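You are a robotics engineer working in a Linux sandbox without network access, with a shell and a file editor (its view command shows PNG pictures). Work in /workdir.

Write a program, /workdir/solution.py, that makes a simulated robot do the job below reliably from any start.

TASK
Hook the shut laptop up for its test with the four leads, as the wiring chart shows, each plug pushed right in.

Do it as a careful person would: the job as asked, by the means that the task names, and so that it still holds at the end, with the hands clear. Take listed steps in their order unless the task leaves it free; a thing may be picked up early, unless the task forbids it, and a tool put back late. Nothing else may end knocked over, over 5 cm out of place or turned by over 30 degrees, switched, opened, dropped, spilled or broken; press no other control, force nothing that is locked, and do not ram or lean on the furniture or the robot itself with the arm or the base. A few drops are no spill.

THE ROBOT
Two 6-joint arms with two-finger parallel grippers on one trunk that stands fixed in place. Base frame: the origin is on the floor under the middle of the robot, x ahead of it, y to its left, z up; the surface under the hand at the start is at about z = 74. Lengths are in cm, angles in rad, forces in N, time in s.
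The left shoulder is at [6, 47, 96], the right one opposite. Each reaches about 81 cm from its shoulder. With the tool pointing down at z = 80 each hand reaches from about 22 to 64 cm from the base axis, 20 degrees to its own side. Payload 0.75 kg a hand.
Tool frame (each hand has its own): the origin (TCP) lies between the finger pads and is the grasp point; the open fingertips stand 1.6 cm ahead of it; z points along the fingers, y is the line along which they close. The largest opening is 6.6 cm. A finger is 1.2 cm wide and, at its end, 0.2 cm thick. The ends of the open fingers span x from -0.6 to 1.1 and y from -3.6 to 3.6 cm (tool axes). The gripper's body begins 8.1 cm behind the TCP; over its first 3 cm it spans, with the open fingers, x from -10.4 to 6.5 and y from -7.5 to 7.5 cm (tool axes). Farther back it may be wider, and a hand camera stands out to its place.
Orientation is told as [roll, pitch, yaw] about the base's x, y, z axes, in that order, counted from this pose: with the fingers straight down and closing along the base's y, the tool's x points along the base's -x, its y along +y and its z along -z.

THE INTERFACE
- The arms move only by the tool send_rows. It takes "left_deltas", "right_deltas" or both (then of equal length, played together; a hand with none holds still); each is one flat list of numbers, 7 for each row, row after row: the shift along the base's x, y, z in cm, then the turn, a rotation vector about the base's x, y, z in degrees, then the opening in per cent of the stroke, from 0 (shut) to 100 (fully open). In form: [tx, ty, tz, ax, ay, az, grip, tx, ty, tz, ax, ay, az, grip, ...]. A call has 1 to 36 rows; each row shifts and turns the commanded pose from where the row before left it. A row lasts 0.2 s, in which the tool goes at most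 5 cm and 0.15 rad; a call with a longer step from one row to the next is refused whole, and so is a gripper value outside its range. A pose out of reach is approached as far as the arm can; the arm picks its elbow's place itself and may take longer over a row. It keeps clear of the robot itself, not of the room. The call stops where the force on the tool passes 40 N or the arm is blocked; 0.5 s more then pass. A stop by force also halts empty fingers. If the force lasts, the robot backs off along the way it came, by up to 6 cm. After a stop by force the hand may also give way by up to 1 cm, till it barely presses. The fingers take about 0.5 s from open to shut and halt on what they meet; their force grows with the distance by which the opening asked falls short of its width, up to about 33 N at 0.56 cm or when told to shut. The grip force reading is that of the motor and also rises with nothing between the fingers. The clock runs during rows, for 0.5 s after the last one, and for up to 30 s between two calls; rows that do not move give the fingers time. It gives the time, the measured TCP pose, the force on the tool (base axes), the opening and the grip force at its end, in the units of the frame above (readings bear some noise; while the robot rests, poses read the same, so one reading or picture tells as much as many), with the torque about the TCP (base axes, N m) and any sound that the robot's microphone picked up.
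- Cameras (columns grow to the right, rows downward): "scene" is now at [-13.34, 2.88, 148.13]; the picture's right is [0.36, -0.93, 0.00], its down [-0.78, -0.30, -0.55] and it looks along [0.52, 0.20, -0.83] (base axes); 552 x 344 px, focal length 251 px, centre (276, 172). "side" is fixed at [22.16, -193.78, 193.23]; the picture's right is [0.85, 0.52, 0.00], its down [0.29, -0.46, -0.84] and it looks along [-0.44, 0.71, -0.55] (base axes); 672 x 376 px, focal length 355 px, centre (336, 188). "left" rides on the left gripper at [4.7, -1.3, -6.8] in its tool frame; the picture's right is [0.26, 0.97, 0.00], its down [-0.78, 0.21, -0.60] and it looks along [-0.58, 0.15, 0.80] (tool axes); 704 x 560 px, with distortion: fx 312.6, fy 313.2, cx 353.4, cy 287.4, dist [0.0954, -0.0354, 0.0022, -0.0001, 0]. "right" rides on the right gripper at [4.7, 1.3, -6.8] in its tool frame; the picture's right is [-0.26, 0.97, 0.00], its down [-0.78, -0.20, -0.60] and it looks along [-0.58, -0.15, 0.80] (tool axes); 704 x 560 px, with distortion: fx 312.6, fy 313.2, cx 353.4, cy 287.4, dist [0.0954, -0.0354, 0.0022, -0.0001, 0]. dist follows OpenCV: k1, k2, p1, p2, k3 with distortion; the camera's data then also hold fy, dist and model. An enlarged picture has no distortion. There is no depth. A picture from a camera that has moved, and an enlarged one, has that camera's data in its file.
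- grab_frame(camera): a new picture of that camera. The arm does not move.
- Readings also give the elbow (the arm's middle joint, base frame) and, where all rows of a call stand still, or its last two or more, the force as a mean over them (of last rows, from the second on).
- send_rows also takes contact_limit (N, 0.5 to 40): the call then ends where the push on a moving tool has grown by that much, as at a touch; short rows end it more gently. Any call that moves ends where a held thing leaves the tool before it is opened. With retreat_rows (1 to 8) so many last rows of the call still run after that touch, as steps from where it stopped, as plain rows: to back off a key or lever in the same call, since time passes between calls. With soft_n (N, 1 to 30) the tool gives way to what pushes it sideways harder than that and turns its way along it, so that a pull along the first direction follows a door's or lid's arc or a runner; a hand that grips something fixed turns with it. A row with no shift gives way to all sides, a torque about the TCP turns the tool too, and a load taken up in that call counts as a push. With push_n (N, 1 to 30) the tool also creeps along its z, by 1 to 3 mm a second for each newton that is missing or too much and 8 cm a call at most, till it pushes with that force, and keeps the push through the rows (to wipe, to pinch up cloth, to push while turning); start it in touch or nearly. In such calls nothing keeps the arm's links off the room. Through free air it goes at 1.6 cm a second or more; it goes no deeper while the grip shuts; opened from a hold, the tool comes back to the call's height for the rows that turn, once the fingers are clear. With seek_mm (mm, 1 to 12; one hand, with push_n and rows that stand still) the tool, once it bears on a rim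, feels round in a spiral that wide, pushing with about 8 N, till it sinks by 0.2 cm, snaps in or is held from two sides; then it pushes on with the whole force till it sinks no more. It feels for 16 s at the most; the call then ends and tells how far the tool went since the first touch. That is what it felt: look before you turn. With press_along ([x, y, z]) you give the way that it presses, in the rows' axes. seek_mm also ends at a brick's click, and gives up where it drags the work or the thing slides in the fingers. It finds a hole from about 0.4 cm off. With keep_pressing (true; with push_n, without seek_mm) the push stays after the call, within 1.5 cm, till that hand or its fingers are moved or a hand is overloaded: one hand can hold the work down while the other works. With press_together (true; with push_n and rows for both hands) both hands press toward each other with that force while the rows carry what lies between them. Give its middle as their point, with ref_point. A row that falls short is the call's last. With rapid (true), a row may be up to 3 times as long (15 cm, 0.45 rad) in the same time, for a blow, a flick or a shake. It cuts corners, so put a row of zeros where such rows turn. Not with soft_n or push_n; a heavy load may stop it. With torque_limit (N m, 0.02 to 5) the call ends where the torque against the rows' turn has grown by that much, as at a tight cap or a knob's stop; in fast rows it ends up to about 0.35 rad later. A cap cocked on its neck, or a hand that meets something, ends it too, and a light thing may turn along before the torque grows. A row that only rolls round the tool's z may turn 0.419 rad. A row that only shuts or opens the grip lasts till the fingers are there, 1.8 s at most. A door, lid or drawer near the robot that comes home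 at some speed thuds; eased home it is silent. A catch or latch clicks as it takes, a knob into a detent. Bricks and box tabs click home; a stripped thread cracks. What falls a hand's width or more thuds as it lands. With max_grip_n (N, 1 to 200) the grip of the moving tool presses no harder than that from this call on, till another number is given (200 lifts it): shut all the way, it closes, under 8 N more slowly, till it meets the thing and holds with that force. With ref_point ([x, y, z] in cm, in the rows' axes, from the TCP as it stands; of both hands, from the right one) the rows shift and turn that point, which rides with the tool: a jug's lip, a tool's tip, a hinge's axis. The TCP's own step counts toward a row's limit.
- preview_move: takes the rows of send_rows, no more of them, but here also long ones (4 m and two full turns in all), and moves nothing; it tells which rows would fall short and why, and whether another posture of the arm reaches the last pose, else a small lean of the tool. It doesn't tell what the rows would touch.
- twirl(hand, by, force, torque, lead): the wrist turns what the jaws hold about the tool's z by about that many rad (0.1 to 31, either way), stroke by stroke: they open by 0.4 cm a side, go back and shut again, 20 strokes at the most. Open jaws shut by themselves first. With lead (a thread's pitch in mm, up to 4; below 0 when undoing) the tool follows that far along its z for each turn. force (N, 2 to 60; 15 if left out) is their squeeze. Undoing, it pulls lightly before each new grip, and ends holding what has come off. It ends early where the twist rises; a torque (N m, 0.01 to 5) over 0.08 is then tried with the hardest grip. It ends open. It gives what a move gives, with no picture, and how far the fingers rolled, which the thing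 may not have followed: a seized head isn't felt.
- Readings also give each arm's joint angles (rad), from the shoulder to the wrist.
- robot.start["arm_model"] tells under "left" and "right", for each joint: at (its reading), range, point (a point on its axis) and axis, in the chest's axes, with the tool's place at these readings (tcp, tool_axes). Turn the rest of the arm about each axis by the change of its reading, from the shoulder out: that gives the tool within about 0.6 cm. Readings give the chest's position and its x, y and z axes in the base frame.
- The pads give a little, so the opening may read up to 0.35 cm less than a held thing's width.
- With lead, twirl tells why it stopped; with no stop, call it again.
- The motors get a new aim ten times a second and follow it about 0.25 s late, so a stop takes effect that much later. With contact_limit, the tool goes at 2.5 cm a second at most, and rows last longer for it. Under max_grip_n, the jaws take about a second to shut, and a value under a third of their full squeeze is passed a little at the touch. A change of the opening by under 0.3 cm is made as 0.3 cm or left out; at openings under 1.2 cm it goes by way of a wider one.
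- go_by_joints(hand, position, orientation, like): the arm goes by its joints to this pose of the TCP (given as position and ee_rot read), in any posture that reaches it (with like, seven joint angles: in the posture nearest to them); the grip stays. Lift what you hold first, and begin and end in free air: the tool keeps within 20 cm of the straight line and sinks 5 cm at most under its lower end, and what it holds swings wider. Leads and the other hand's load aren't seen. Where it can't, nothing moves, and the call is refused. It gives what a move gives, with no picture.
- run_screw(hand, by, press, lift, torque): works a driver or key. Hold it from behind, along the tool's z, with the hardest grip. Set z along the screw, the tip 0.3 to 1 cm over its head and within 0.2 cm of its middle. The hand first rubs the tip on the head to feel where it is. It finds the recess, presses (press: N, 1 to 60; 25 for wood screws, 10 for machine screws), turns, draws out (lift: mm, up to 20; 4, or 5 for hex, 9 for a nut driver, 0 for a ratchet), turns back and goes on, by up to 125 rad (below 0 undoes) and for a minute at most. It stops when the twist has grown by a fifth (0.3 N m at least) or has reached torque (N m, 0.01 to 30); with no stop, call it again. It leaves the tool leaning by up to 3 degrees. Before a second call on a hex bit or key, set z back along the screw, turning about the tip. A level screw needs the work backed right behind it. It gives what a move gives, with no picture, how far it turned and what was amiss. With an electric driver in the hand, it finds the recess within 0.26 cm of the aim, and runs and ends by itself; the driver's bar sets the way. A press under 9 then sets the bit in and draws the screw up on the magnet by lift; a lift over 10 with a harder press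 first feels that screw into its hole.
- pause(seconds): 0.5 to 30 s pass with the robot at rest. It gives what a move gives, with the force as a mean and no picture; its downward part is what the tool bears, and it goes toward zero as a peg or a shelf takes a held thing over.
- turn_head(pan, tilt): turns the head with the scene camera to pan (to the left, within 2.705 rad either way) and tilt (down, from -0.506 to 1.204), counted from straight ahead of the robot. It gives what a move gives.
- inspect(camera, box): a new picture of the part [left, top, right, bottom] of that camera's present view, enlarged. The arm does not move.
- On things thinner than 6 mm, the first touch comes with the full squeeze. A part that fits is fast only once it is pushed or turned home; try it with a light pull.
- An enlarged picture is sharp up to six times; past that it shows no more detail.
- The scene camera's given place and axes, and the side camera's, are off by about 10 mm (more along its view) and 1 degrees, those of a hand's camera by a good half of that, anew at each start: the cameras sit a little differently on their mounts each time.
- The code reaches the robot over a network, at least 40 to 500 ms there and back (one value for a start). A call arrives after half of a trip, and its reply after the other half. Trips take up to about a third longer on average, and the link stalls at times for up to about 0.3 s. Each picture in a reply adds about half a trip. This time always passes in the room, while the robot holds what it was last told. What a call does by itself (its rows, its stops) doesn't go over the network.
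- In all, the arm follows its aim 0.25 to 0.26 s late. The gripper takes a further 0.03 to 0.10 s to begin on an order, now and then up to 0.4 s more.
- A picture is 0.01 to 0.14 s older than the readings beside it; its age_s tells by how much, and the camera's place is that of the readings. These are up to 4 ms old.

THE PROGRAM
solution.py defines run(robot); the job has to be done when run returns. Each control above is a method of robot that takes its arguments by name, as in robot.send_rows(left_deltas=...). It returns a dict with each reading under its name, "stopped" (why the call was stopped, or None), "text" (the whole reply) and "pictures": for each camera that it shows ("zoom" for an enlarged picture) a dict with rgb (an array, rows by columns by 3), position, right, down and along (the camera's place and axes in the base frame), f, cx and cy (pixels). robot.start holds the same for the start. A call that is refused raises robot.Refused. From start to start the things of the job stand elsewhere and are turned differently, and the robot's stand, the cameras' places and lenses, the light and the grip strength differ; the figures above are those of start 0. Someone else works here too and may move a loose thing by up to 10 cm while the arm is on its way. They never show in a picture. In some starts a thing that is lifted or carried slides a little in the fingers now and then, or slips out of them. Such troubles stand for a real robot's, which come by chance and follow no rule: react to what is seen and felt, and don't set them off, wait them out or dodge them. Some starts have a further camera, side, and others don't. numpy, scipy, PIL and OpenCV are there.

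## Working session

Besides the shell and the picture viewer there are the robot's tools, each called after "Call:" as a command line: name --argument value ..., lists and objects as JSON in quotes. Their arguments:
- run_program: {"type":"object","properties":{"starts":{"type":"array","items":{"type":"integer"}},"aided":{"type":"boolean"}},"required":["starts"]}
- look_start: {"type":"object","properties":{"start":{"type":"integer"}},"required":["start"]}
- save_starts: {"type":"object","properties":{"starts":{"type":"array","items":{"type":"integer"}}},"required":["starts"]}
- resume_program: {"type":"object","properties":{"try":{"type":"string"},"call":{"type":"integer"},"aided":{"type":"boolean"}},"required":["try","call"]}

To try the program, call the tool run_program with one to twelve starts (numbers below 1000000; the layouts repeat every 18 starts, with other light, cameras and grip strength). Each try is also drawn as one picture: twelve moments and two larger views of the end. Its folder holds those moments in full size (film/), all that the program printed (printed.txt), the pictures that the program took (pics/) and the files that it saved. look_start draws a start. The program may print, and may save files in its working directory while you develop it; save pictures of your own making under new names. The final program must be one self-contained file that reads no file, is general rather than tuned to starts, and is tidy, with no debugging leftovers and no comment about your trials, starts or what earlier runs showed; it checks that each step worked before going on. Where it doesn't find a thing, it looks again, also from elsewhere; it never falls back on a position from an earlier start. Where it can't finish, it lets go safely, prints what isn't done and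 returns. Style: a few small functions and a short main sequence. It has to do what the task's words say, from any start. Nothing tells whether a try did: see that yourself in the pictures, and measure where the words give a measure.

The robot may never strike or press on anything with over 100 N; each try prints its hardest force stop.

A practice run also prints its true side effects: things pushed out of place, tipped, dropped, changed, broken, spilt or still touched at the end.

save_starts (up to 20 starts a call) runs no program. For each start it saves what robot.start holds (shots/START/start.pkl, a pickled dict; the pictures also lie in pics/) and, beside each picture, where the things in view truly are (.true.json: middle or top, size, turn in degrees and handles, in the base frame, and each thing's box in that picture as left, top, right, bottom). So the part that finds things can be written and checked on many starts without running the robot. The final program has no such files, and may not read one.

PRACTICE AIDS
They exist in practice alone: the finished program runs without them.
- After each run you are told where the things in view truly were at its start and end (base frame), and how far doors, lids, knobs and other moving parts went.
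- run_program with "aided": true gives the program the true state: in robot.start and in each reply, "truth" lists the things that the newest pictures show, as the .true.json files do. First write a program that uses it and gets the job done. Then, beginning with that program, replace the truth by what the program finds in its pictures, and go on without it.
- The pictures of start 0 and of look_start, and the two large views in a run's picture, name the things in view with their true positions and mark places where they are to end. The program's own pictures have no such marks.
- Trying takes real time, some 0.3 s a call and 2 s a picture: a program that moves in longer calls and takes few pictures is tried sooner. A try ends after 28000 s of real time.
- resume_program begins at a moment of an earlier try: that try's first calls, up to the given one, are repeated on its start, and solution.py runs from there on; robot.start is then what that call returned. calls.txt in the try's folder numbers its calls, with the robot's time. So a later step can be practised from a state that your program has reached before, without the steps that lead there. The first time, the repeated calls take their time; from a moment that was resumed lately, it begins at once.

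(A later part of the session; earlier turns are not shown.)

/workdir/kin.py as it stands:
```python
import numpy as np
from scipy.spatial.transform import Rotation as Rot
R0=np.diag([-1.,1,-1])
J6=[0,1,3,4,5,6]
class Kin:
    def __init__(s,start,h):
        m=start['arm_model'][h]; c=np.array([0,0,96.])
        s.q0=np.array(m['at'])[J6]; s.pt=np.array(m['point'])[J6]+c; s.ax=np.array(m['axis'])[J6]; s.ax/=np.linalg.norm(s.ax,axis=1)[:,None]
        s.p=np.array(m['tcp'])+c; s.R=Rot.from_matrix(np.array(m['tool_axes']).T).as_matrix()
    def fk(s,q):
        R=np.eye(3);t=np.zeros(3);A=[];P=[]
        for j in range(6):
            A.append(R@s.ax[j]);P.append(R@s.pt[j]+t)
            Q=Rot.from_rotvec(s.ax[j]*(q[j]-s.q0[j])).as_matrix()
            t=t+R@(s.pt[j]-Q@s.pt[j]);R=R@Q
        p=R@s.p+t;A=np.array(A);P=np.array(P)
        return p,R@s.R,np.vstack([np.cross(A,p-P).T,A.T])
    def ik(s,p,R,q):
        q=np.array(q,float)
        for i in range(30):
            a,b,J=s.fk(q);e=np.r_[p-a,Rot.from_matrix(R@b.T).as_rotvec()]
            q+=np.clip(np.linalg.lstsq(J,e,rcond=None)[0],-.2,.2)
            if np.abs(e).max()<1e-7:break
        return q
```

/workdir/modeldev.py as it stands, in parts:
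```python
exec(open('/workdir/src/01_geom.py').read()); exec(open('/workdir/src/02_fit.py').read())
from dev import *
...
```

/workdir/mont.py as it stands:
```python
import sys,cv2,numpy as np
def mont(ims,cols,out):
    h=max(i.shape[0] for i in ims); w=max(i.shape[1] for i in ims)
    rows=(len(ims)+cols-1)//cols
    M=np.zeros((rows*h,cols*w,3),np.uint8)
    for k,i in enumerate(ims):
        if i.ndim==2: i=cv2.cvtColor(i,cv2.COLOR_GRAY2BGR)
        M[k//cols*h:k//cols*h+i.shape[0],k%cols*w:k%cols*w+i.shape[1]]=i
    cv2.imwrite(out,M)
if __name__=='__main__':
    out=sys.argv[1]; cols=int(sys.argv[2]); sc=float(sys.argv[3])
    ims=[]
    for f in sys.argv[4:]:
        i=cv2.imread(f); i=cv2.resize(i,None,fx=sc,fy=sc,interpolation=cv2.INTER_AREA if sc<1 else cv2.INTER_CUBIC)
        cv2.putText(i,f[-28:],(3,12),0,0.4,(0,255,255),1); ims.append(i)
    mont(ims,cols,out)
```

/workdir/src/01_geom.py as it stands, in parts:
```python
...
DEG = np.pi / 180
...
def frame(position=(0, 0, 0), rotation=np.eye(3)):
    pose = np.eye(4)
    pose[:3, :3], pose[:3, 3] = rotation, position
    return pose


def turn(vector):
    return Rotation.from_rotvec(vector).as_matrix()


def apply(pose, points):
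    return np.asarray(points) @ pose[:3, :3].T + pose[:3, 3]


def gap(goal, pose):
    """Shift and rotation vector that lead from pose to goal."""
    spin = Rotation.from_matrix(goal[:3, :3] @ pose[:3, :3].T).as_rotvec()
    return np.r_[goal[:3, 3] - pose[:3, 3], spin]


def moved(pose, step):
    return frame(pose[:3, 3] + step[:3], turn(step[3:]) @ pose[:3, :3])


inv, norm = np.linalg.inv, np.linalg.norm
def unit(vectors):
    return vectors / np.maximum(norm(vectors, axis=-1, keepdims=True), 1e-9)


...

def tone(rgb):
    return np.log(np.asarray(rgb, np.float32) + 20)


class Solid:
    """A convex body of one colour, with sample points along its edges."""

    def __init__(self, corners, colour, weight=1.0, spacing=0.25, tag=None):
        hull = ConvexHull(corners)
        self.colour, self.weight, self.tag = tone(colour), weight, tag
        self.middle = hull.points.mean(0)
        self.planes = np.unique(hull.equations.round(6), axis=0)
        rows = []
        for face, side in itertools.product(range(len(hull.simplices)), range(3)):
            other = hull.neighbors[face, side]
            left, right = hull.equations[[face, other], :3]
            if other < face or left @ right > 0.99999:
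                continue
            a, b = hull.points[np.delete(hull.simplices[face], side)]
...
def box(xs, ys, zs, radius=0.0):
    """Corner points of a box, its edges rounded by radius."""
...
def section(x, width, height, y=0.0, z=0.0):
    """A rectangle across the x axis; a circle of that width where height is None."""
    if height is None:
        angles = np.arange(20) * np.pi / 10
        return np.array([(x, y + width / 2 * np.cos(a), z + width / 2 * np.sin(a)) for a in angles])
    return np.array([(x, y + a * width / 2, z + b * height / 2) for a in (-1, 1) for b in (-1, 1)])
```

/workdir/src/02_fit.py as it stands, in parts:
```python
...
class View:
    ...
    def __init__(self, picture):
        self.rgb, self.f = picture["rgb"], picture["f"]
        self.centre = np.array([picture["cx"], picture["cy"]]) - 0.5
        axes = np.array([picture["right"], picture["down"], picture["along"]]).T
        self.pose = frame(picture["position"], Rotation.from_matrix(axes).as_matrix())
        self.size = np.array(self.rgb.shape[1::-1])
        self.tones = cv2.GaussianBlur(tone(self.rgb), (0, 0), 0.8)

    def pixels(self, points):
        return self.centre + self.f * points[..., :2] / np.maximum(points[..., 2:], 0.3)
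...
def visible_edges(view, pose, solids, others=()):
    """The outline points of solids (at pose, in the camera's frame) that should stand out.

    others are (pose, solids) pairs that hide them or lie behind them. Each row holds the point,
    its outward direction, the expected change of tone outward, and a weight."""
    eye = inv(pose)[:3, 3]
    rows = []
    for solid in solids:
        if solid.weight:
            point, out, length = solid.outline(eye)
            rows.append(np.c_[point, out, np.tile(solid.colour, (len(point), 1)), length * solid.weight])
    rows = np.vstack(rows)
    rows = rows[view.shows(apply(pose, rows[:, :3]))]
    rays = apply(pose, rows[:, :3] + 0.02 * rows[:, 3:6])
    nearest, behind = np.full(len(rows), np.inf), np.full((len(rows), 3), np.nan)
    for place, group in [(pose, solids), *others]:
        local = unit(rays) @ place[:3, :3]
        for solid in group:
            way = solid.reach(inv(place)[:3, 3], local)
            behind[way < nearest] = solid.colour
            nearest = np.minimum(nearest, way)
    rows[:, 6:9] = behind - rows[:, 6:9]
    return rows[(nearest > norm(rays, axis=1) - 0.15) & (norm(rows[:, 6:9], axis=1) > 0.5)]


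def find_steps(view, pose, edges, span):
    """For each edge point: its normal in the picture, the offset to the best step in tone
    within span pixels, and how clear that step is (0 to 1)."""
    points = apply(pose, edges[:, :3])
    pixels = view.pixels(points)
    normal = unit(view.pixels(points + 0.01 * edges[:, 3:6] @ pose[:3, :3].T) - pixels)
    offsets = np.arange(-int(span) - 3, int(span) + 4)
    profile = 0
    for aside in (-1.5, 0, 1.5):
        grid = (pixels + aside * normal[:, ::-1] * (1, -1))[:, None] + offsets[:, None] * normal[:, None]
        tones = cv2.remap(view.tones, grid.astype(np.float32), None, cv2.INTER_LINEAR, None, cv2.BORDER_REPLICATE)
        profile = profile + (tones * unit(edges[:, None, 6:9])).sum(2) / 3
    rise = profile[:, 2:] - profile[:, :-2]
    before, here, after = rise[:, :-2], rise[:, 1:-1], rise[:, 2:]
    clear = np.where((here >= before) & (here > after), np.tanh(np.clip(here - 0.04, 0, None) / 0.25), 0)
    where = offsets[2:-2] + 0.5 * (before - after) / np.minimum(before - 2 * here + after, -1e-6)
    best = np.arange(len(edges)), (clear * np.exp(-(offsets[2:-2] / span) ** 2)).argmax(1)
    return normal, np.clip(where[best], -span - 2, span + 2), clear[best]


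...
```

```bash
cd /workdir && python3 - <<'EOF'
s=open('src/01_geom.py').read()
s=s.replace('''    """A convex body of one colour, with sample points along its edges."""

    def __init__(self, corners, colour, weight=1.0, spacing=0.25, tag=None):
        hull = ConvexHull(corners)
        self.colour, self.weight, self.tag = tone(colour), weight, tag
''','''    """A convex body of one colour (METAL: of any), with sample points along its edges."""

    def __init__(self, corners, colour, weight=1.0, spacing=0.25):
        hull = ConvexHull(corners)
        self.colour, self.weight = tone(colour), weight
''')
s=s.replace('''def tone(rgb):''','''METAL = (np.nan,) * 3


def tone(rgb):''')
open('src/01_geom.py','w').write(s)
s=open('src/02_fit.py').read()
s=s.replace('''        self.rgb, self.f = picture["rgb"], picture["f"]
        self.centre = np.array([picture["cx"], picture["cy"]]) - 0.5
''','''        self.rgb, self.f = picture["rgb"], picture["f"]
        self.centre = np.array([picture["cx"], picture["cy"]]) - 0.5
        if picture.get("dist") is not None:
            lens, plain = (np.array([[self.f, 0, self.centre[0]], [0, fy, self.centre[1]], [0, 0, 1]])
                           for fy in (picture["fy"], self.f))
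            self.rgb = cv2.undistort(self.rgb, lens, np.array(picture["dist"]), None, plain)[20:-20, 24:-24]
            self.centre -= (24, 20)
''')
s=s.replace('''    its outward direction, the expected change of tone outward, and a weight."""''','''    its outward direction, the expected change of tone outward, a weight, and whether the
    change may as well go the other way."""''')
s=s.replace('''    rows[:, 6:9] = behind - rows[:, 6:9]
    return rows[(nearest > norm(rays, axis=1) - 0.15) & (norm(rows[:, 6:9], axis=1) > 0.5)]''','''    either = np.isnan(behind - rows[:, 6:9])[:, 0]
    rows[:, 6:9] = np.nan_to_num(behind - rows[:, 6:9], nan=1.0)
    return np.c_[rows, either][(nearest > norm(rays, axis=1) - 0.15) & (norm(rows[:, 6:9], axis=1) > 0.5)]''')
s=s.replace('''    before, here, after''','''    rise = np.where(edges[:, 10:], abs(rise), rise)
    before, here, after''')
open('src/02_fit.py','w').write(s)
EOF
cat > src/03_model.py <<'EOF'


# ---------------------------------------------------------------- the shapes of the things
# The board's frame lies on the middle of its top: x away from the robot, y to the left.
# A plug's frame lies on the front of its body, a socket's on its mouth; x is the way in.

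BODY, CONE = 2.8, 1.0
BLACK = (40, 40, 42)


class Lead:
    """A kind of lead: its colour, its plugs' body (width, height), tip and socket's mouth."""

    def __init__(self, name, colour, body, tip, mouth):
        self.name, self.colour, self.mouth = name, colour, mouth
        (self.width, self.height), (wide, high, self.tip) = body, tip
        nose = section(self.tip, wide - 0.26, high and high - 0.26)
        self.solids = [
            Solid(box((-BODY, 0), (-body[0] / 2, body[0] / 2), (-body[1] / 2, body[1] / 2), 0.2), colour, 1, 0.1),
            Solid(np.vstack([section(-BODY, 0.77, None), section(-BODY - CONE, 0.53, None)]), colour, 1, 0.1),
            Solid(np.vstack([section(0, wide, high), section(self.tip - 0.17, wide, high), nose]), METAL, 0.5, 0.1)]


POWER = Lead("black power", (45, 43, 46), (1.29, 1.2), (0.55, None, 1.0), (0.55, None))
NETWORK = Lead("yellow network", (215, 175, 30), (1.48, 1.3), (1.18, 0.79, 1.3), (1.22, 0.8))
DATA = Lead("blue data", (45, 100, 185), (1.69, 1.0), (1.22, 0.45, 0.9), (1.3, 0.52))
VIDEO = Lead("red video", (205, 50, 45), (1.99, 1.1), (1.41, 0.44, 0.9), (1.43, 0.45))


class Socket:
    def __init__(self, name, lead, x, y, z):
        self.name, self.lead, self.pose = name, lead, frame((x, y, z))
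        wide, high = lead.mouth
        self.solids = [
            Solid(np.vstack([section(x - d, wide + 0.1, high and high + 0.1, y, z) for d in (0, 0.004)]), (170,) * 3, 0),
            Solid(np.vstack([section(x - d, wide, high, y, z) for d in (0, 0.008)]), (35, 32, 30), 3, 0.1)]


SOCKETS = {name: Socket(name, *rest) for name, *rest in [
    ("laptop POWER", POWER, -3.5, 8.1, 3.3), ("laptop NETWORK", NETWORK, -3.5, 2.7, 3.3),
    ("laptop DATA", DATA, -3.5, -2.7, 3.3), ("laptop VIDEO", VIDEO, -3.5, -8.1, 3.3),
    ("12 V", POWER, 5.8, 38.9, 3.77), ("19 V", POWER, 5.8, 34.1, 3.77),
    ("PORT 1", NETWORK, 5.8, 26.2, 3.47), ("PORT 2", NETWORK, 5.8, 22.6, 3.47), ("PORT 3", NETWORK, 5.8, 19.0, 3.47),
    ("DATA", DATA, 5.8, -20.2, 3.47), ("CHARGE", DATA, 5.8, -25.0, 3.47),
    ("IN 1", VIDEO, 5.8, -34.1, 3.47), ("IN 2", VIDEO, 5.8, -38.9, 3.47)]}


def brackets(xs, ys, length, thickness, height):
    """The corner brackets whose outsides span xs and ys."""
    for (x, inward_x), (y, inward_y) in itertools.product(zip(xs, (1, -1)), zip(ys, (1, -1))):
        for deep, wide in ((length, thickness), (thickness, length)):
            corners = box((x, x + inward_x * deep), (y, y + inward_y * wide), (0, height))
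            yield Solid(corners, (35, 35, 36), 1 if inward_x > 0 else 0.2)


def bench_solids():
    solids = [Solid(box((-22, 24), (-60, 60), (-2, -0.8)), (105, 75, 55), 0, 50),
              Solid(box((-17, 17), (-44, 44), (-0.8, 0)), (175, 162, 135), 0.3, 0.5),
              Solid(box((-3.5, 15.5), (-14, 14), (2.4, 5.4), 0.4), (55, 58, 66), 0.3),
              Solid(box((-3.02, 15.02), (-13.52, 13.52), (0, 2.4)), (60, 57, 55)),
              Solid(box((2.6, 6), (-3.5, 3.5), (5.3, 5.41)), (245, 238, 175), 0.3),
              Solid(box((9, 12), (-27.6, -17.6), (6, 11.8)), METAL, 0, 5),
              Solid(box((10, 15), (-42.8, -30.2), (5.9, 14.6)), METAL, 0, 5),
              *brackets((-4.22, 16.22), (-14.72, 14.72), 3.1, 0.7, 3.26)]
    for y, width, height, colour in [(36.5, 11.2, 6.6, (95, 108, 120)), (22.6, 12.4, 5.8, (35, 65, 120)),
                                     (-22.6, 11.2, 6.0, (200, 200, 200)), (-36.5, 11.2, 5.9, (45, 45, 50))]:
        solids.append(Solid(box((5.8, 15.8), (y - width / 2, y + width / 2), (0, height), 0.3), colour, 0.3))
        solids += brackets((5.28, 16.32), (y - width / 2 - 0.52, y + width / 2 + 0.52), 1.9, 0.5, 2.1)
    return solids + [solid for socket in SOCKETS.values() for solid in socket.solids]


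BENCH = bench_solids()
FINGERTIP = 1.69


def finger_solids(opening):
    """Both fingers in the tool's frame. Each is given by slices: x, z, inner y, outer y."""
    end, root = [(0.68, 1.7, 0, 0.18), (-0.31, 1.68, 0, 0.18)], [(1.62, -3, 0.5, 2.27), (-1.97, -3, 0.46, 2.27)]
    shank = root + [(2, -8, 0.9, 3.4), (-3.7, -8, 0.9, 3.4)]
    hump = [root[0], (2.3, -3.8, 0.57, 2.4), (2.95, -4.9, 0.68, 2.4), (3.2, -8, 0.95, 2.4), (0, -8, 0.95, 2.4)]
    return [Solid([(x, side * (y + opening / 2), z) for x, z, *ys in slices for y in ys], BLACK, weight, spacing)
            for side in (1, -1) for slices, weight, spacing in ((end + root, 1, 0.1), (shank, 0, 9), (hump, 0, 9))]
EOF
cat > src/04_arm.py <<'EOF'


# ---------------------------------------------------------------- one arm

JOINTS = [0, 1, 3, 4, 5, 6]
STROKE = 6.6
DOWN = np.diag([-1.0, 1.0, -1.0])
STICKING = np.array([7, 16, 13, 3, 4, 7]) / 1000


class Trouble(Exception):
    """A step did not work out."""


class Chain:
    """The kinematics of an arm."""

    def __init__(self, start, side):
        model, chest = start["arm_model"][side], np.array(start["chest position"])
        self.at, self.limits = np.array(model["at"])[JOINTS], np.array(model["range"])[JOINTS].T
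        self.points, self.axes = np.array(model["point"])[JOINTS] + chest, unit(np.array(model["axis"])[JOINTS])
        self.tool = frame(model["tcp"] + chest, Rotation.from_matrix(np.transpose(model["tool_axes"])).as_matrix())

    def forward(self, angles):
        """The tool's pose and its Jacobian."""
        pose, points, axes = np.eye(4), [], []
        for point, axis, spin in zip(self.points, self.axes, turn(self.axes * (angles - self.at)[:, None])):
            points.append(apply(pose, point))
            axes.append(pose[:3, :3] @ axis)
            pose = pose @ frame(point - spin @ point, spin)
        pose = pose @ self.tool
        return pose, np.vstack([np.cross(axes, pose[:3, 3] - points).T, np.transpose(axes)])

    def solve(self, goal, angles):
        """Joint angles near the given ones that reach goal, or come nearest to it."""
        for _ in range(40):
            pose, jacobian = self.forward(angles)
            step = np.linalg.lstsq(jacobian, gap(goal, pose), rcond=None)[0]
            angles = angles + step / max(1, abs(step).max() / 0.3)
            if abs(step).max() < 1e-5:
                break
        return angles


class Arm:
    """Moves a soft arm whose joints stick. Poses here are those that its motors tell."""

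    def __init__(self, robot, side):
        self.robot, self.side, self.chain = robot, side, Chain(robot.start, side)
        self.angles, self.grip = self.chain.at, 100.0
        self.read(robot.start)
        self.aim = self.angles
        self.lag = np.c_[np.zeros(6), STICKING]
        self.doubt = np.array([np.diag([0.02, 0.3 * band]) ** 2 for band in STICKING])

    def read(self, reply):
        def get(name):
            return np.array(reply[f"{self.side}_{name}"], float)
        self.pose = frame(get("position"), Rotation.from_euler("xyz", get("ee_rot")).as_matrix() @ DOWN)
        self.angles = self.chain.solve(self.pose, get("joint angles")[JOINTS])
        self.opening, self.force, self.reply = float(get("grip_width")), get("ft_force"), reply

    def send(self, aim, speed=10.0, rest=0, **options):
        """Lead the command in a straight line to the pose of the joint angles aim (cm/s)."""
        step = gap(self.chain.forward(aim)[0], self.chain.forward(self.aim)[0])
        count = int(max(norm(step[:3]) / 0.2 / speed, norm(step[3:]) / min(0.14, speed * 0.012))) + 1
        rows = [[*step[:3] / count, *step[3:] / count / DEG, self.grip]] * count + [[0] * 6 + [self.grip]] * rest
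        self.aim = aim
        for first in range(0, len(rows), 36):
            deltas = np.ravel(rows[first:first + 36]).tolist()
            self.read(self.robot.send_rows(**{f"{self.side}_deltas": deltas}, **options))
            if self.reply["stopped"]:
                raise Trouble(f"the {self.side} arm was stopped: {self.reply['stopped']}")

    def step_to(self, goal, speed=10.0):
        """One move to goal. Each joint's aim is set beyond it by the lag seen so far."""
        before, target = self.angles, self.chain.solve(goal, self.angles)
        way = np.sign(target - before) * (abs(target - before) > 0.0004)
        self.send(target + self.lag[:, 0] + way * self.lag[:, 1], speed)
        self.learn_lag(self.angles - before, way)

    def learn_lag(self, change, way):
        """A Kalman filter for each joint's sag and for the band in which it sticks."""
        for joint, (lag, doubt) in enumerate(zip(self.lag, self.doubt)):
            doubt += np.diag([0.001 + 0.02 * norm(change), 0.0003]) ** 2
            moving = abs(change[joint]) > 0.0008
            effect = np.array([1, np.sign(change[joint]) if moving else way[joint]])
            surprise = self.aim[joint] - self.angles[joint] - effect @ lag
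            if moving or way[joint]:
                doubt[0, 0] += max(0, abs(surprise) - 0.008) ** 2
                gain = doubt @ effect / (effect @ doubt @ effect + 0.0015 ** 2)
                lag += gain * surprise
                doubt -= np.outer(gain, effect @ doubt)
            lag[1] = np.clip(lag[1], 0.3 * STICKING[joint], 2.5 * STICKING[joint])

    def go(self, goal, within=np.inf, speed=10.0):
        """Move to goal, and correct till the tool is within that many cm of it."""
        for _ in range(6):
            self.step_to(goal, speed)
            if norm(gap(goal, self.pose) * (1, 1, 1, 3, 3, 3)) < within:
                break

    def set_opening(self, opening):
        self.grip = float(np.clip(100 * opening / STROKE, 0, 100))
        self.send(self.aim, rest=2)
EOF
cat > build.py <<'EOF'
import glob,sys
s=''.join(open(f).read() for f in sorted(glob.glob('/workdir/src/*.py')))
for f in sys.argv[1:]: s+='\n\n'+open(f).read()
open('/workdir/solution.py','w').write(s)
EOF
mkdir -p exp; cat > exp/e1.py <<'EOF'
import pickle
np.set_printoptions(precision=2,suppress=True,linewidth=180)
def tool(p,lean=0,yaw=0): return frame(p,turn(Z*yaw*DEG)@turn(-Y*lean*DEG)@DOWN)
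def run(robot):
    B=np.array([45.8,-5,74.8]);log=[]
    L,R=Arm(robot,'left'),Arm(robot,'right')
    L.go(tool((24,58,104)),speed=24);R.set_opening(0)
    R.go(tool(B+(-9,-8,14),15))
    rng=np.random.default_rng(0)
    for i in range(14):
        g=tool(B+(-9,-8,8)+rng.normal(size=3)*(.3 if i%7 else 2),15+rng.normal(),rng.normal())
        es=[]
        for k in range(5):
            R.step_to(g);es.append(norm(gap(g,R.pose)[:3]))
        print(np.array(es),R.lag.T.ravel()*1000)
    def press(p,d,lean,n,st):
        R.go(tool(p+(0,0,5),lean));R.go(tool(p,lean),.1);a0=R.aim;c0=R.chain.forward(a0)[0];rows=[]
        for k in list(range(n))+list(range(n,-1,-2)):
            try: R.send(R.chain.solve(moved(c0,np.r_[d*k*st,0,0,0]),a0),rest=3)
            except Trouble as e: print(e);break
            F=np.array(R.reply['right_mean force']);T=np.array(R.reply['right_torque'])
            rows.append((R.aim,R.angles,F,T,R.chain.forward(R.angles)[1]))
            print(k,R.pose[:3,3]-p,(R.aim-R.angles)*1000,F,T)
            if k in(0,n//2,n): robot.grab_frame(camera='right')
        log.append(rows);R.go(tool(p+(0,0,5),lean))
    press(B+(-5,-5.4,5.4),X,15,8,.6)
    press(B+(-10,-5,2.6),-Z,0,8,.6)
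    pickle.dump(log,open('log.pkl','wb'))
EOF
python3 build.py exp/e1.py
```

```text
(no output)
```

Call:
run_program --starts '[11]' --aided true

```text
start 11: the program ran to its end; ended at 107 s after 110 calls; force stops 1, the hardest at 42 N; side effects: none; picture: runs/007_start11/film.png
truly, at the start (base frame, cm): black power lead middle [34.6, 26.2, 75.1]; black power plug middle [37.1, 11.4, 75.4], turned -180.0 degrees; black power plug middle [32.1, 11.4, 75.4], turned 180.0 degrees; yellow network lead middle [44.0, 27.9, 75.1]; yellow network plug middle [46.5, 14.8, 75.4], turned 180.0 degrees; yellow network plug middle [41.5, 14.8, 75.4], turned -180.0 degrees; blue data lead middle [44.0, -37.9, 75.0]; blue data plug middle [46.5, -25.0, 75.3], turned 0.0 degrees; blue data plug middle [41.5, -25.0, 75.3], turned 0.0 degrees; red video lead middle [34.6, -36.2, 75.0]; red video plug middle [37.1, -21.5, 75.3], turned 0.0 degrees; red video plug middle [32.1, -21.5, 75.3], turned 0.0 degrees; shut laptop middle [51.8, -5.0, 78.7], turned -90.0 degrees; beige work board middle [45.8, -5.0, 76.0], turned -90.0 degrees; network switch middle [56.6, 17.6, 77.7], turned -90.0 degrees; drive dock middle [56.6, -27.6, 80.7], turned -90.0 degrees
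truly, at the end (base frame, cm): black power lead middle [34.6, 26.2, 75.1]; black power plug middle [37.1, 11.4, 75.4], turned 180.0 degrees; black power plug middle [32.1, 11.4, 75.4], turned 180.0 degrees; yellow network lead middle [44.0, 27.9, 75.1]; yellow network plug middle [46.5, 14.8, 75.4], turned 180.0 degrees; yellow network plug middle [41.5, 14.8, 75.4], turned 180.0 degrees; blue data lead middle [44.0, -37.9, 75.0]; blue data plug middle [46.5, -25.0, 75.3], turned 0.0 degrees; blue data plug middle [41.5, -24.9, 75.3], turned 0.0 degrees; red video lead middle [34.6, -36.2, 75.0]; red video plug middle [37.1, -21.4, 75.3], turned 0.0 degrees; red video plug middle [32.1, -21.4, 75.3], turned 0.0 degrees; beige work board middle [45.8, -5.0, 76.0], turned -90.0 degrees; shut laptop middle [51.9, -5.0, 78.7], turned -90.0 degrees; drive dock middle [56.6, -27.6, 80.7], turned -90.0 degrees; wiring chart middle [69.0, -5.0, 88.7], turned -90.0 degrees
7.87   3.22  13.71  -6.79   3.    11.83   7.88   0.9    1.71   2.1 ]
[0.11 0.05 0.16 0.7  0.26] [ -2.09   6.55 -27.77   3.98  11.43  -4.51   3.02  11.22   7.22   1.27   1.2    2.1 ]
[0.16 0.13 1.07 0.13 0.05] [  1.93   7.39 -27.07   1.45   9.93   0.27   3.21  11.41   7.31   1.6    1.2    2.45]
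0 [-0.04  0.06  0.04] [ -4.76  -5.16 -28.63   1.48  20.66  -6.41] [ 2.56  3.29 -1.69] [-0.03  0.06 -0.07]
1 [ 0.31 -0.15  0.24] [ -6.32   5.73 -40.68   2.37  16.96  -4.84] [-1.43 -1.41 -0.6 ] [ 0.   -0.04  0.  ]
2 [0.8  0.06 0.71] [ -8.98  17.43 -44.62  -2.27  18.98  -6.51] [-4.09 -2.88  0.47] [ 0.05  0.   -0.04]
3 [0.83 0.31 0.48] [-18.82  16.43 -50.21  -8.05  18.83  -6.64] [-7.44 -3.29  0.46] [ 0.06  0.   -0.05]
4 [0.88 0.52 0.32] [-28.14  18.13 -58.53 -11.81  20.18  -5.7 ] [-9.82 -3.72  0.54] [ 0.05 -0.01  0.03]
5 [0.92 0.88 0.2 ] [-39.08  16.77 -59.02 -17.85  14.8   -6.89] [-12.89  -3.59   0.65] [ 0.07  0.07 -0.01]
6 [0.92 1.27 0.03] [-50.03  16.02 -62.67 -25.42  14.44  -2.76] [-15.13  -3.96   0.4 ] [ 0.05  0.1  -0.01]
7 [ 0.94  1.55 -0.13] [-59.92  17.14 -69.68 -30.17  14.56  -3.64] [-17.53  -4.22   0.79] [ 0.07  0.13 -0.03]
8 [ 0.95  2.01 -0.23] [-72.32  16.11 -70.33 -34.34  10.98  -4.73] [-20.52  -4.72   1.13] [ 0.06  0.11 -0.02]
6 [ 0.95  1.91 -0.24] [-56.55  -2.65 -37.09 -29.38   8.9    1.45] [-8.93  4.09  2.46] [ 0.    0.19 -0.02]
4 [ 0.91  0.96 -0.26] [-33.11  -4.55 -37.45 -12.57  17.35   1.31] [-2.11  3.79 -0.24] [-0.05  0.11  0.02]
2 [ 0.86  0.22 -0.14] [ -9.64  -7.44 -29.71  -3.73  19.54   2.5 ] [ 2.04  3.97 -1.49] [-0.06  0.07  0.01]
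0 [ 0.16 -0.1   0.12] [ -0.02  -6.27 -22.82   0.34  11.87  -0.12] [ 3.12  3.46 -1.73] [-0.07  0.02  0.  ]
0 [ 0.09 -0.01 -0.05] [  2.76  18.99 -36.63   0.17  14.02  -2.46] [-1.33 -2.31  1.03] [-0.01  0.08  0.05]
1 [ 0.09  0.01 -0.59] [  2.36  21.13 -38.75   0.56  16.82  -3.09] [-1.08 -1.68  1.13] [-0.02  0.07  0.01]
2 [ 0.16  0.09 -0.76] [  2.91  28.68 -36.12  -0.83   9.6   -0.69] [-2.67 -3.31  8.11] [-0.05  0.15  0.03]
3 [ 0.21  0.16 -0.77] [  2.02  40.85 -36.02   1.59   1.4   -3.08] [-4.94 -6.89 16.39] [-0.14  0.27  0.06]
4 [ 0.3   0.29 -0.79] [  1.9   50.85 -32.     1.21  -9.03  -2.96] [ -7.68 -10.18  24.12] [-0.2   0.35  0.13]
5 [ 0.42  0.43 -0.78] [  1.82  64.61 -34.44   1.82  -9.74  -3.33] [ -9.01 -12.24  30.81] [-0.24  0.43  0.07]
the right arm was stopped: stopped in row 3 (right hand): the force on the tool passed its limit at 42 N (the readings are from after the stop); the commanded pose is now the measured one
```

```bash
cd /workdir && head -15 runs/007_start11/printed.txt; cat > t9.py <<'EOF'
import pickle,numpy as np
np.set_printoptions(precision=2,suppress=True,linewidth=180)
for rows in pickle.load(open('runs/007_start11/log.pkl','rb')):
    for a,q,F,T,J in rows:
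        J=J.copy();J[:3]/=100
        print((a-q)*1000,-J.T@np.r_[F,T])
EOF
python3 t9.py
```

```text
[0.29 0.5  0.14 0.03 0.26] [ -1.27   6.35 -29.66   2.1   10.21  -4.83   5.08  12.68  12.7    2.36   1.51   5.18]
[0.27 0.15 0.14 0.13 0.09] [ -3.37   7.8  -34.79   7.92  17.88 -10.7    4.53  12.34  10.11   2.07   1.2    4.56]
[0.08 0.37 0.06 0.06 0.34] [ -1.66  -0.65 -22.82   3.41  10.98   0.06   4.6   10.67   8.93   0.9    1.2    2.79]
[0.23 0.16 0.07 0.06 0.06] [ -0.42   6.75 -27.99   6.89  15.19  -4.38   4.71  11.1    9.17   1.24   1.2    3.05]
[0.09 0.17 1.11 0.8  0.16] [  2.07   8.47 -32.26   4.61  14.2   -4.67   4.29  11.39   9.12   0.9    1.61   2.28]
[0.21 0.09 0.07 0.53 0.23] [ -2.4    4.78 -32.06   5.5   15.13  -6.88   3.61  12.69   8.6    0.91   1.2    2.1 ]
[0.28 0.11 0.05 0.06 0.04] [ -1.3    9.63 -34.8    6.85  13.39  -4.57   3.78  11.99   8.88   0.9    1.98   2.1 ]
[0.17 0.08 0.13 0.2  0.21] [ -0.2    9.88 -34.59   2.78  15.99  -1.35   3.62  12.07   7.95   1.51   1.2    4.2 ]
[0.23 0.05 0.21 0.03 0.07] [  1.54   8.7  -31.26   4.43   9.36  -5.2    4.12  12.48   7.91   1.35   1.2    3.45]
[0.27 0.14 0.1  0.1  0.78] [  0.75   8.77 -27.82   5.23  12.9   -8.1    4.19  11.65   8.12   1.86   1.2    3.01]
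[0.23 0.1  0.09 0.24 0.2 ] [ -1.72   7.34 -32.03   7.87  14.79 -11.39   2.67  12.47   8.08   0.9    1.68   3.06]
[0.17 0.3  0.32 0.1  0.35] [ -2.21   8.6  -27.87   3.22  13.71  -6.79   3.    11.83   7.88   0.9    1.71   2.1 ]
[0.11 0.05 0.16 0.7  0.26] [ -2.09   6.55 -27.77   3.98  11.43  -4.51   3.02  11.22   7.22   1.27   1.2    2.1 ]
[0.16 0.13 1.07 0.13 0.05] [  1.93   7.39 -27.07   1.45   9.93   0.27   3.21  11.41   7.31   1.6    1.2    2.45]
0 [-0.04  0.06  0.04] [ -4.76  -5.16 -28.63   1.48  20.66  -6.41] [ 2.56  3.29 -1.69] [-0.03  0.06 -0.07]
[ -4.76  -5.16 -28.63   1.48  20.66  -6.41] [-0.14 -0.25  0.99 -0.03  0.7  -0.06]
[ -6.32   5.73 -40.68   2.37  16.96  -4.84] [-0.03 -0.59 -0.87 -0.07 -0.38 -0.  ]
[ -8.98  17.43 -44.62  -2.27  18.98  -6.51] [-0.43 -0.45 -1.56 -0.32 -0.85 -0.05]
[-18.82  16.43 -50.21  -8.05  18.83  -6.64] [-1.52 -0.84 -2.43 -0.71 -1.24 -0.06]
[-28.14  18.13 -58.53 -11.81  20.18  -5.7 ] [-2.35 -1.09 -3.07 -0.91 -1.55  0.02]
[-39.08  16.77 -59.02 -17.85  14.8   -6.89] [-3.54 -1.37 -3.72 -1.39 -1.87 -0.03]
[-50.03  16.02 -62.67 -25.42  14.44  -2.76] [-4.31 -1.82 -4.41 -1.67 -2.22 -0.02]
[-59.92  17.14 -69.68 -30.17  14.56  -3.64] [-5.15 -1.91 -4.89 -1.98 -2.52 -0.05]
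[-72.32  16.11 -70.33 -34.34  10.98  -4.73] [-6.22 -2.1  -5.54 -2.31 -2.91 -0.03]
[-56.55  -2.65 -37.09 -29.38   8.9    1.45] [-4.88  0.77 -0.29 -1.52 -0.25 -0.02]
[-33.11  -4.55 -37.45 -12.57  17.35   1.31] [-2.17  0.02  0.39 -0.59  0.34  0.03]
[ -9.64  -7.44 -29.71  -3.73  19.54   2.5 ] [-0.67 -0.16  1.06 -0.1   0.76  0.02]
[ -0.02  -6.27 -22.82   0.34  11.87  -0.12] [-0.07 -0.21  1.15  0.11  0.78  0.02]
[  2.76  18.99 -36.63   0.17  14.02  -2.46] [ 0.15 -0.06 -0.81  0.05 -0.58  0.05]
[  2.36  21.13 -38.75   0.56  16.82  -3.09] [ 0.09  0.1  -0.55  0.01 -0.46  0.01]
[  2.91  28.68 -36.12  -0.83   9.6   -0.69] [-0.03  2.91  0.16 -0.05 -0.97  0.03]
[  2.02  40.85 -36.02   1.59   1.4   -3.08] [ 0.17  5.91  0.38  0.02 -1.93  0.06]
[  1.9   50.85 -32.     1.21  -9.03  -2.96] [ 0.07  8.71  0.51  0.03 -2.85  0.13]
[  1.82  64.61 -34.44   1.82  -9.74  -3.33] [ 0.26 11.42  1.15  0.   -3.33  0.06]
```

```bash
cd /workdir && cat > t9.py <<'EOF'
import pickle,numpy as np
from kin import *
np.set_printoptions(precision=2,suppress=True,linewidth=180)
log=pickle.load(open('runs/003_start7/log.pkl','rb'));start=pickle.load(open(f'shots/7/start.pkl','rb'))
for h,p,R,r in log[5:30]:
    k=Kin(start,h)
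    q=np.array(r[h+'_joint angles'])[J6];a,b,J=k.fk(q)
    Rm=Rot.from_euler('xyz',r[h+'_ee_rot']).as_matrix()@R0
    print(r[h+'_position']-a,Rot.from_matrix(Rm@b.T).as_rotvec()*1000,r[h+'_joint angles'],r['left_ee_rot'],r['left_joint angles'][3:])
EOF
python3 t9.py
```

```text
[-0.07  0.01 -0.05] [-1.68  0.56  2.14] [1.134, 0.778, 0.0, 1.166, -0.45, 1.049, 1.323] [0.001, 0.005, -0.007] [2.063, 0.003, 1.354, 0.456]
[-0.08  0.03 -0.02] [0.02 1.5  1.01] [1.134, 0.78, 0.0, 1.159, -0.45, 1.054, 1.323] [0.001, 0.005, -0.007] [2.063, 0.003, 1.354, 0.456]
[-0.09  0.05  0.02] [0.77 0.24 2.81] [1.134, 0.787, 0.0, 1.148, -0.45, 1.058, 1.321] [0.001, 0.003, -0.007] [2.063, 0.003, 1.354, 0.456]
[-0.06  0.01 -0.04] [-1.09  0.67  2.45] [1.134, 0.792, 0.0, 1.14, -0.449, 1.058, 1.318] [0.001, 0.003, -0.007] [2.061, 0.003, 1.354, 0.456]
[ 0.03 -0.04 -0.04] [ 0.5   0.43 -0.44] [1.131, 0.794, 0.0, 1.138, -0.449, 1.059, 1.312] [-0.001, 0.003, -0.007] [2.061, 0.003, 1.354, 0.456]
[-0.09  0.04  0.01] [ 0.08 -0.14  2.98] [1.127, 0.799, 0.0, 1.131, -0.447, 1.058, 1.309] [-0.001, 0.003, -0.007] [2.061, 0.003, 1.354, 0.456]
[-0.03 -0.04  0.02] [-0.59  0.12  0.91] [1.122, 0.803, 0.0, 1.122, -0.445, 1.059, 1.3] [-0.001, 0.003, -0.007] [2.061, 0.003, 1.354, 0.456]
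[-0.02 -0.02  0.02] [-0.65 -0.42 -0.12] [1.122, 0.803, 0.0, 1.122, -0.445, 1.061, 1.3] [-0.002, 0.002, -0.005] [2.061, 0.003, 1.354, 0.456]
[-0.02 -0.02  0.02] [-0.65 -0.42 -0.12] [1.122, 0.803, 0.0, 1.122, -0.445, 1.061, 1.3] [-0.002, 0.002, -0.005] [2.061, 0.003, 1.354, 0.456]
[-0.    0.    0.05] [ 0.37 -0.76 -0.27] [1.122, 0.803, 0.0, 1.124, -0.445, 1.059, 1.302] [-0.002, 0.002, -0.005] [2.059, 0.002, 1.354, 0.456]
[-0.03  0.   -0.01] [0.51 0.18 0.96] [1.122, 0.803, 0.0, 1.127, -0.445, 1.058, 1.306] [-0.002, 0.002, -0.005] [2.059, 0.002, 1.354, 0.456]
[-0.02  0.03  0.05] [-0.28  1.32  0.22] [1.127, 0.803, 0.0, 1.134, -0.447, 1.056, 1.312] [-0.002, 0.002, -0.005] [2.059, 0.002, 1.354, 0.456]
[-0.05  0.02  0.04] [0.7  1.23 0.44] [1.127, 0.803, 0.0, 1.145, -0.449, 1.052, 1.316] [-0.002, 0.002, -0.005] [2.059, 0.002, 1.354, 0.456]
[ 0.04 -0.04  0.05] [ 1.73  0.32 -1.03] [1.133, 0.803, 0.0, 1.152, -0.45, 1.051, 1.321] [-0.002, 0.002, -0.005] [2.059, 0.002, 1.356, 0.456]
[ 0.01 -0.02  0.01] [-0.32  0.56  0.32] [1.136, 0.801, 0.0, 1.162, -0.452, 1.047, 1.328] [-0.002, 0.002, -0.005] [2.059, 0.002, 1.356, 0.457]
[ 0.03 -0.02 -0.05] [ 0.27  0.43 -1.51] [1.14, 0.796, 0.0, 1.173, -0.454, 1.044, 1.333] [-0.002, 0.0, -0.005] [2.059, 0.002, 1.356, 0.457]
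[ 0.02 -0.03 -0.04] [ 0.27  0.43 -1.51] [1.14, 0.796, 0.0, 1.173, -0.454, 1.044, 1.333] [-0.002, 0.0, -0.005] [2.059, 0.002, 1.356, 0.457]
[ 0.01 -0.06 -0.02] [-1.33  2.22 -2.09] [1.14, 0.796, 0.0, 1.155, -0.454, 1.052, 1.33] [-0.002, 0.0, -0.005] [2.058, 0.002, 1.356, 0.457]
[ 0.01 -0.06 -0.02] [-2.31 -0.03 -1.66] [1.14, 0.796, 0.0, 1.143, -0.452, 1.059, 1.328] [-0.002, 0.0, -0.005] [2.058, 0.002, 1.356, 0.457]
[ 0.03 -0.    0.05] [ 0.36 -0.58  1.42] [1.14, 0.799, 0.0, 1.131, -0.45, 1.066, 1.328] [-0.002, 0.0, -0.005] [2.058, 0.002, 1.356, 0.457]
[0.03 0.02 0.04] [ 1.55 -0.78  0.4 ] [1.14, 0.808, 0.0, 1.117, -0.449, 1.072, 1.326] [-0.002, 0.0, -0.005] [2.058, 0.002, 1.356, 0.457]
[ 0.    0.01 -0.01] [-0.85 -1.25  1.43] [1.14, 0.815, 0.0, 1.1, -0.447, 1.08, 1.325] [-0.002, 0.0, -0.005] [2.058, 0.002, 1.356, 0.457]
[ 0.03 -0.   -0.01] [-0.32 -0.3  -0.01] [1.143, 0.829, 0.0, 1.072, -0.443, 1.094, 1.319] [-0.002, 0.0, -0.005] [2.058, 0.002, 1.356, 0.457]
[0.04 0.04 0.09] [ 2.   -1.55 -0.03] [1.143, 0.833, 0.0, 1.068, -0.443, 1.091, 1.318] [-0.002, 0.0, -0.005] [2.058, 0.002, 1.356, 0.457]
[ 0.01 -0.01  0.08] [ 1.3  -0.81 -0.38] [1.143, 0.833, 0.0, 1.08, -0.443, 1.084, 1.318] [-0.002, 0.0, -0.005] [2.058, 0.002, 1.356, 0.457]
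```

```bash
cd /workdir && cat > exp/e2.py <<'EOF'
import pickle
np.set_printoptions(precision=2,suppress=True,linewidth=180)
def tool(p,lean=0,yaw=0): return frame(p,turn(Z*yaw*DEG)@turn(-Y*lean*DEG)@DOWN)
def run(robot):
    B=np.array([45.8,-5,74.8]);log=[]
    L,R=Arm(robot,'left'),Arm(robot,'right')
    L.go(tool((24,58,104)),speed=24);R.set_opening(0)
    R.go(tool(B+(-9,-8,14),15))
    a0=R.aim.copy();rng=np.random.default_rng(0)
    def rec(tag): log.append((tag,R.aim.copy(),np.array(R.reply['right_joint angles'])[JOINTS],R.angles.copy(),R.reply['time_s']))
    for j in range(6):
        for d in list(range(0,33,3))+list(range(30,-33,-3))+list(range(-30,1,6)):
            R.send(a0+np.eye(6)[j]*d/1000*(1 if j in(1,2) else .6));rec(j)
    for i in range(60):
        R.send(a0+rng.normal(size=6)*STICKING*2);rec(6)
        if i<25: R.send(R.aim,rest=4);rec(7)
    pickle.dump(log,open('log.pkl','wb'))
EOF
python3 build.py exp/e2.py
```

```text
(no output)
```

Call:
run_program --starts '[11]' --aided true

```text
start 11: the program ran to its end; ended at 294 s after 316 calls; force stops 0; side effects: none; picture: runs/008_start11/film.png
truly, at the start (base frame, cm): black power lead middle [34.6, 26.2, 75.1]; black power plug middle [37.1, 11.4, 75.4], turned -180.0 degrees; black power plug middle [32.1, 11.4, 75.4], turned 180.0 degrees; yellow network lead middle [44.0, 27.9, 75.1]; yellow network plug middle [46.5, 14.8, 75.4], turned 180.0 degrees; yellow network plug middle [41.5, 14.8, 75.4], turned -180.0 degrees; blue data lead middle [44.0, -37.9, 75.0]; blue data plug middle [46.5, -25.0, 75.3], turned 0.0 degrees; blue data plug middle [41.5, -25.0, 75.3], turned 0.0 degrees; red video lead middle [34.6, -36.2, 75.0]; red video plug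 middle [37.1, -21.5, 75.3], turned 0.0 degrees; red video plug middle [32.1, -21.5, 75.3], turned 0.0 degrees; shut laptop middle [51.8, -5.0, 78.7], turned -90.0 degrees; beige work board middle [45.8, -5.0, 76.0], turned -90.0 degrees; network switch middle [56.6, 17.6, 77.7], turned -90.0 degrees; drive dock middle [56.6, -27.6, 80.7], turned -90.0 degrees
truly, at the end (base frame, cm): black power lead middle [34.6, 26.2, 75.1]; black power plug middle [37.1, 11.4, 75.4], turned -180.0 degrees; black power plug middle [32.1, 11.4, 75.4], turned 180.0 degrees; yellow network lead middle [44.0, 27.9, 75.1]; yellow network plug middle [46.5, 14.8, 75.4], turned 180.0 degrees; yellow network plug middle [41.5, 14.8, 75.4], turned -180.0 degrees; blue data lead middle [44.0, -37.9, 75.0]; blue data plug middle [46.5, -25.0, 75.3], turned 0.0 degrees; blue data plug middle [41.5, -25.0, 75.3], turned 0.0 degrees; red video lead middle [34.6, -36.2, 75.0]; red video plug middle [37.1, -21.5, 75.3], turned 0.0 degrees; red video plug middle [32.1, -21.5, 75.3], turned 0.0 degrees; beige work board middle [45.8, -5.0, 76.0], turned -90.0 degrees; shut laptop middle [51.8, -5.0, 78.7], turned -90.0 degrees; drive dock middle [56.6, -27.6, 80.7], turned -90.0 degrees; wiring chart middle [69.0, -5.0, 88.7], turned -90.0 degrees
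```

```bash
cd /workdir && python3 -c "import matplotlib; print(matplotlib.__version__)"; cat > t9.py <<'EOF'
import pickle,numpy as np,cv2
from mont import mont
np.set_printoptions(precision=1,suppress=True,linewidth=180)
log=pickle.load(open('runs/008_start11/log.pkl','rb'))
ims=[]
for j in range(6):
    L=[l for l in log if l[0]==j];A=np.array([l[1] for l in L])*1000;Q=np.array([l[2] for l in L])*1000;P=np.array([l[3] for l in L])*1000
    im=np.full((440,440,3),255,np.uint8);s=6 if j in(1,2) else 10
    for D,c in((Q,(255,0,0)),(P,(0,0,255))):
        pts=np.c_[220+s*(A[:,j]-A[0,j]),220-s*(D[:,j]-Q[:,j].mean())].astype(np.int32);cv2.polylines(im,[pts],False,c,1)
        for p in pts: cv2.circle(im,tuple(map(int,p)),2,c,-1)
    cv2.putText(im,str(j),(5,20),0,.6,0);ims.append(im)
    print(j,'others sd',Q.std(0),(P-Q).std(0),(P-Q).mean(0))
mont(ims,3,'v/a.png')
L=[l for l in log if l[0]>=6]
for a,b in list(zip(L,L[1:]))[:24]: print(b[0],'dcmd',(b[1]-a[1])*1000,'dq',(b[2]-a[2])*1000,'lag',(b[1]-b[2])*1000)
EOF
python3 t9.py
```

```text
0 others sd [9.8 0.9 1.8 2.4 2.7 1.7] [0.5 0.8 1.1 1.  1.2 1.4] [ 0.1 -0.3 -0.1 -0.  -0.7  0.2]
1 others sd [ 0.6 13.7  1.8  1.9  3.6  1.5] [0.8 0.8 0.9 1.1 1.1 1.1] [ 0.4  0.1 -0.2  0.2 -0.4 -0. ]
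2 others sd [ 0.8  1.4 16.3  3.1  4.2  3.3] [0.8 0.9 0.8 0.9 0.9 1.2] [ 0.2  0.2  0.   0.1 -0.5 -0.2]
3 others sd [0.  1.  1.1 8.3 3.3 2.1] [0.4 0.8 0.9 0.7 1.3 1.1] [ 0.6 -0.2  0.1 -0.4 -0.7  0.6]
4 others sd [ 0.8  0.   1.6  2.6 11.9  1.9] [0.6 0.6 0.7 1.1 0.7 1.4] [-0.6 -0.3  0.6 -0.1 -0.6  0.2]
5 others sd [ 0.   0.5  0.6  1.9  2.1 10.2] [0.4 0.6 0.6 1.  1.  1.1] [-0.7  0.3 -0.   0.6  0.6  0.1]
7 dcmd [0. 0. 0. 0. 0. 0.] dq [ 0.  0.  4.  0. -2.  0.] lag [ -0.5   6.6 -15.2  -2.7   7.9   6.7]
6 dcmd [ 16.5  34.5 -34.9  -8.2  -0.7  -4.5] dq [ 12.  23. -27.  -3.   8.   0.] lag [  4.   18.1 -23.1  -7.9  -0.8   2.2]
7 dcmd [0. 0. 0. 0. 0. 0.] dq [ 0.  2. -1.  0.  0.  0.] lag [  4.   16.1 -22.1  -7.9  -0.8   2.2]
6 dcmd [-50.8 -37.3 -14.1   3.2   0.6  -5. ] dq [-44. -12. -11.  -2.  -3.  -3.] lag [ -2.8  -9.2 -25.2  -2.7   2.9   0.2]
7 dcmd [0. 0. 0. 0. 0. 0.] dq [ 0. -2. -2.  0. -2.  0.] lag [ -2.8  -7.2 -23.2  -2.7   4.9   0.2]
6 dcmd [38.3 40.4 29.1 12.6 -1.   9.3] dq [37. 12. 21.  9. -3.  7.] lag [ -1.5  21.1 -15.2   0.9   6.9   2.6]
7 dcmd [0. 0. 0. 0. 0. 0.] dq [ 0.  2.  2.  0. -2.  0.] lag [ -1.5  19.1 -17.2   0.9   8.9   2.6]
6 dcmd [  6.9 -30.4 -16.  -13.7   1.7  -1.8] dq [ 5. -7. -2. -9.  4.  3.] lag [  0.4  -4.2 -31.2  -3.9   6.5  -2.3]
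7 dcmd [0. 0. 0. 0. 0. 0.] dq [ 2.  0. -1.  0.  0. -1.] lag [ -1.6  -4.2 -30.2  -3.9   6.5  -1.3]
6 dcmd [-26.8  -9.7  15.2   8.8   5.4   1.9] dq [-19.  -4.  -2.   5.  12.   1.] lag [ -9.4  -9.9 -13.   -0.1  -0.1  -0.4]
7 dcmd [0. 0. 0. 0. 0. 0.] dq [ 0. -1.  0.  0.  0.  0.] lag [ -9.4  -8.9 -13.   -0.1  -0.1  -0.4]
6 dcmd [  5.    2.5  24.5   5.7 -11.8  16.2] dq [ -2.  -6.  31.   7. -18.  13.] lag [ -2.4  -0.4 -19.5  -1.4   6.1   2.8]
7 dcmd [0. 0. 0. 0. 0. 0.] dq [ 0. -1.  4.  0. -5.  1.] lag [ -2.4   0.6 -23.5  -1.4  11.1   1.8]
6 dcmd [ 28.   29.1 -13.5 -10.8  21.7   6.2] dq [ 24.   5.   0. -10.  17.  11.] lag [  1.6  24.8 -37.   -2.2  15.9  -2.9]
7 dcmd [0. 0. 0. 0. 0. 0.] dq [0. 0. 0. 0. 0. 0.] lag [  1.6  24.8 -37.   -2.2  15.9  -2.9]
6 dcmd [  6.4  17.1   2.4  -5.4 -11.7 -18.3] dq [  4.  15.   0.  -4.  -5. -19.] lag [  4.   26.9 -34.6  -3.6   9.2  -2.2]
7 dcmd [0. 0. 0. 0. 0. 0.] dq [ 0.  0.  0.  0. -1.  0.] lag [  4.   26.9 -34.6  -3.6  10.2  -2.2]
6 dcmd [-43.3 -29.4   1.9  11.4  -9.4 -18.5] dq [-35.  -1.  -2.   6.  -4. -20.] lag [ -4.3  -1.6 -30.7   1.8   4.7  -0.6]
7 dcmd [0. 0. 0. 0. 0. 0.] dq [0. 0. 0. 1. 0. 0.] lag [ -4.3  -1.6 -30.7   0.8   4.7  -0.6]
6 dcmd [ 11.9 -50.1  34.   -7.2  12.1   5.6] dq [  2. -51.  16.   0.  12.  -1.] lag [  5.6  -0.7 -12.6  -6.3   4.8   6. ]
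7 dcmd [0. 0. 0. 0. 0. 0.] dq [ 2. -2.  2.  0.  0.  0.] lag [  3.6   1.3 -14.6  -6.3   4.8   6. ]
6 dcmd [ 28.3  79.7 -28.8 -10.2  -2.2  13.2] dq [ 27.  58. -11. -14.  -3.  14.] lag [  4.9  23.  -32.4  -2.6   5.6   5.2]
7 dcmd [0. 0. 0. 0. 0. 0.] dq [ 0.  0. -2. -1.  0.  0.] lag [  4.9  23.  -30.4  -1.6   5.6   5.2]
6 dcmd [ -8.1 -62.   30.9   5.3  -5.7   3.5] dq [  0. -30.   0.   1.   3.   1.] lag [-3.2 -9.   0.5  2.7 -3.1  7.7]Traceback (most recent call last):
  File "<string>", line 1, in <module>
    import matplotlib; print(matplotlib.__version__)
    ^^^^^^^^^^^^^^^^^
ModuleNotFoundError: No module named 'matplotlib'
```

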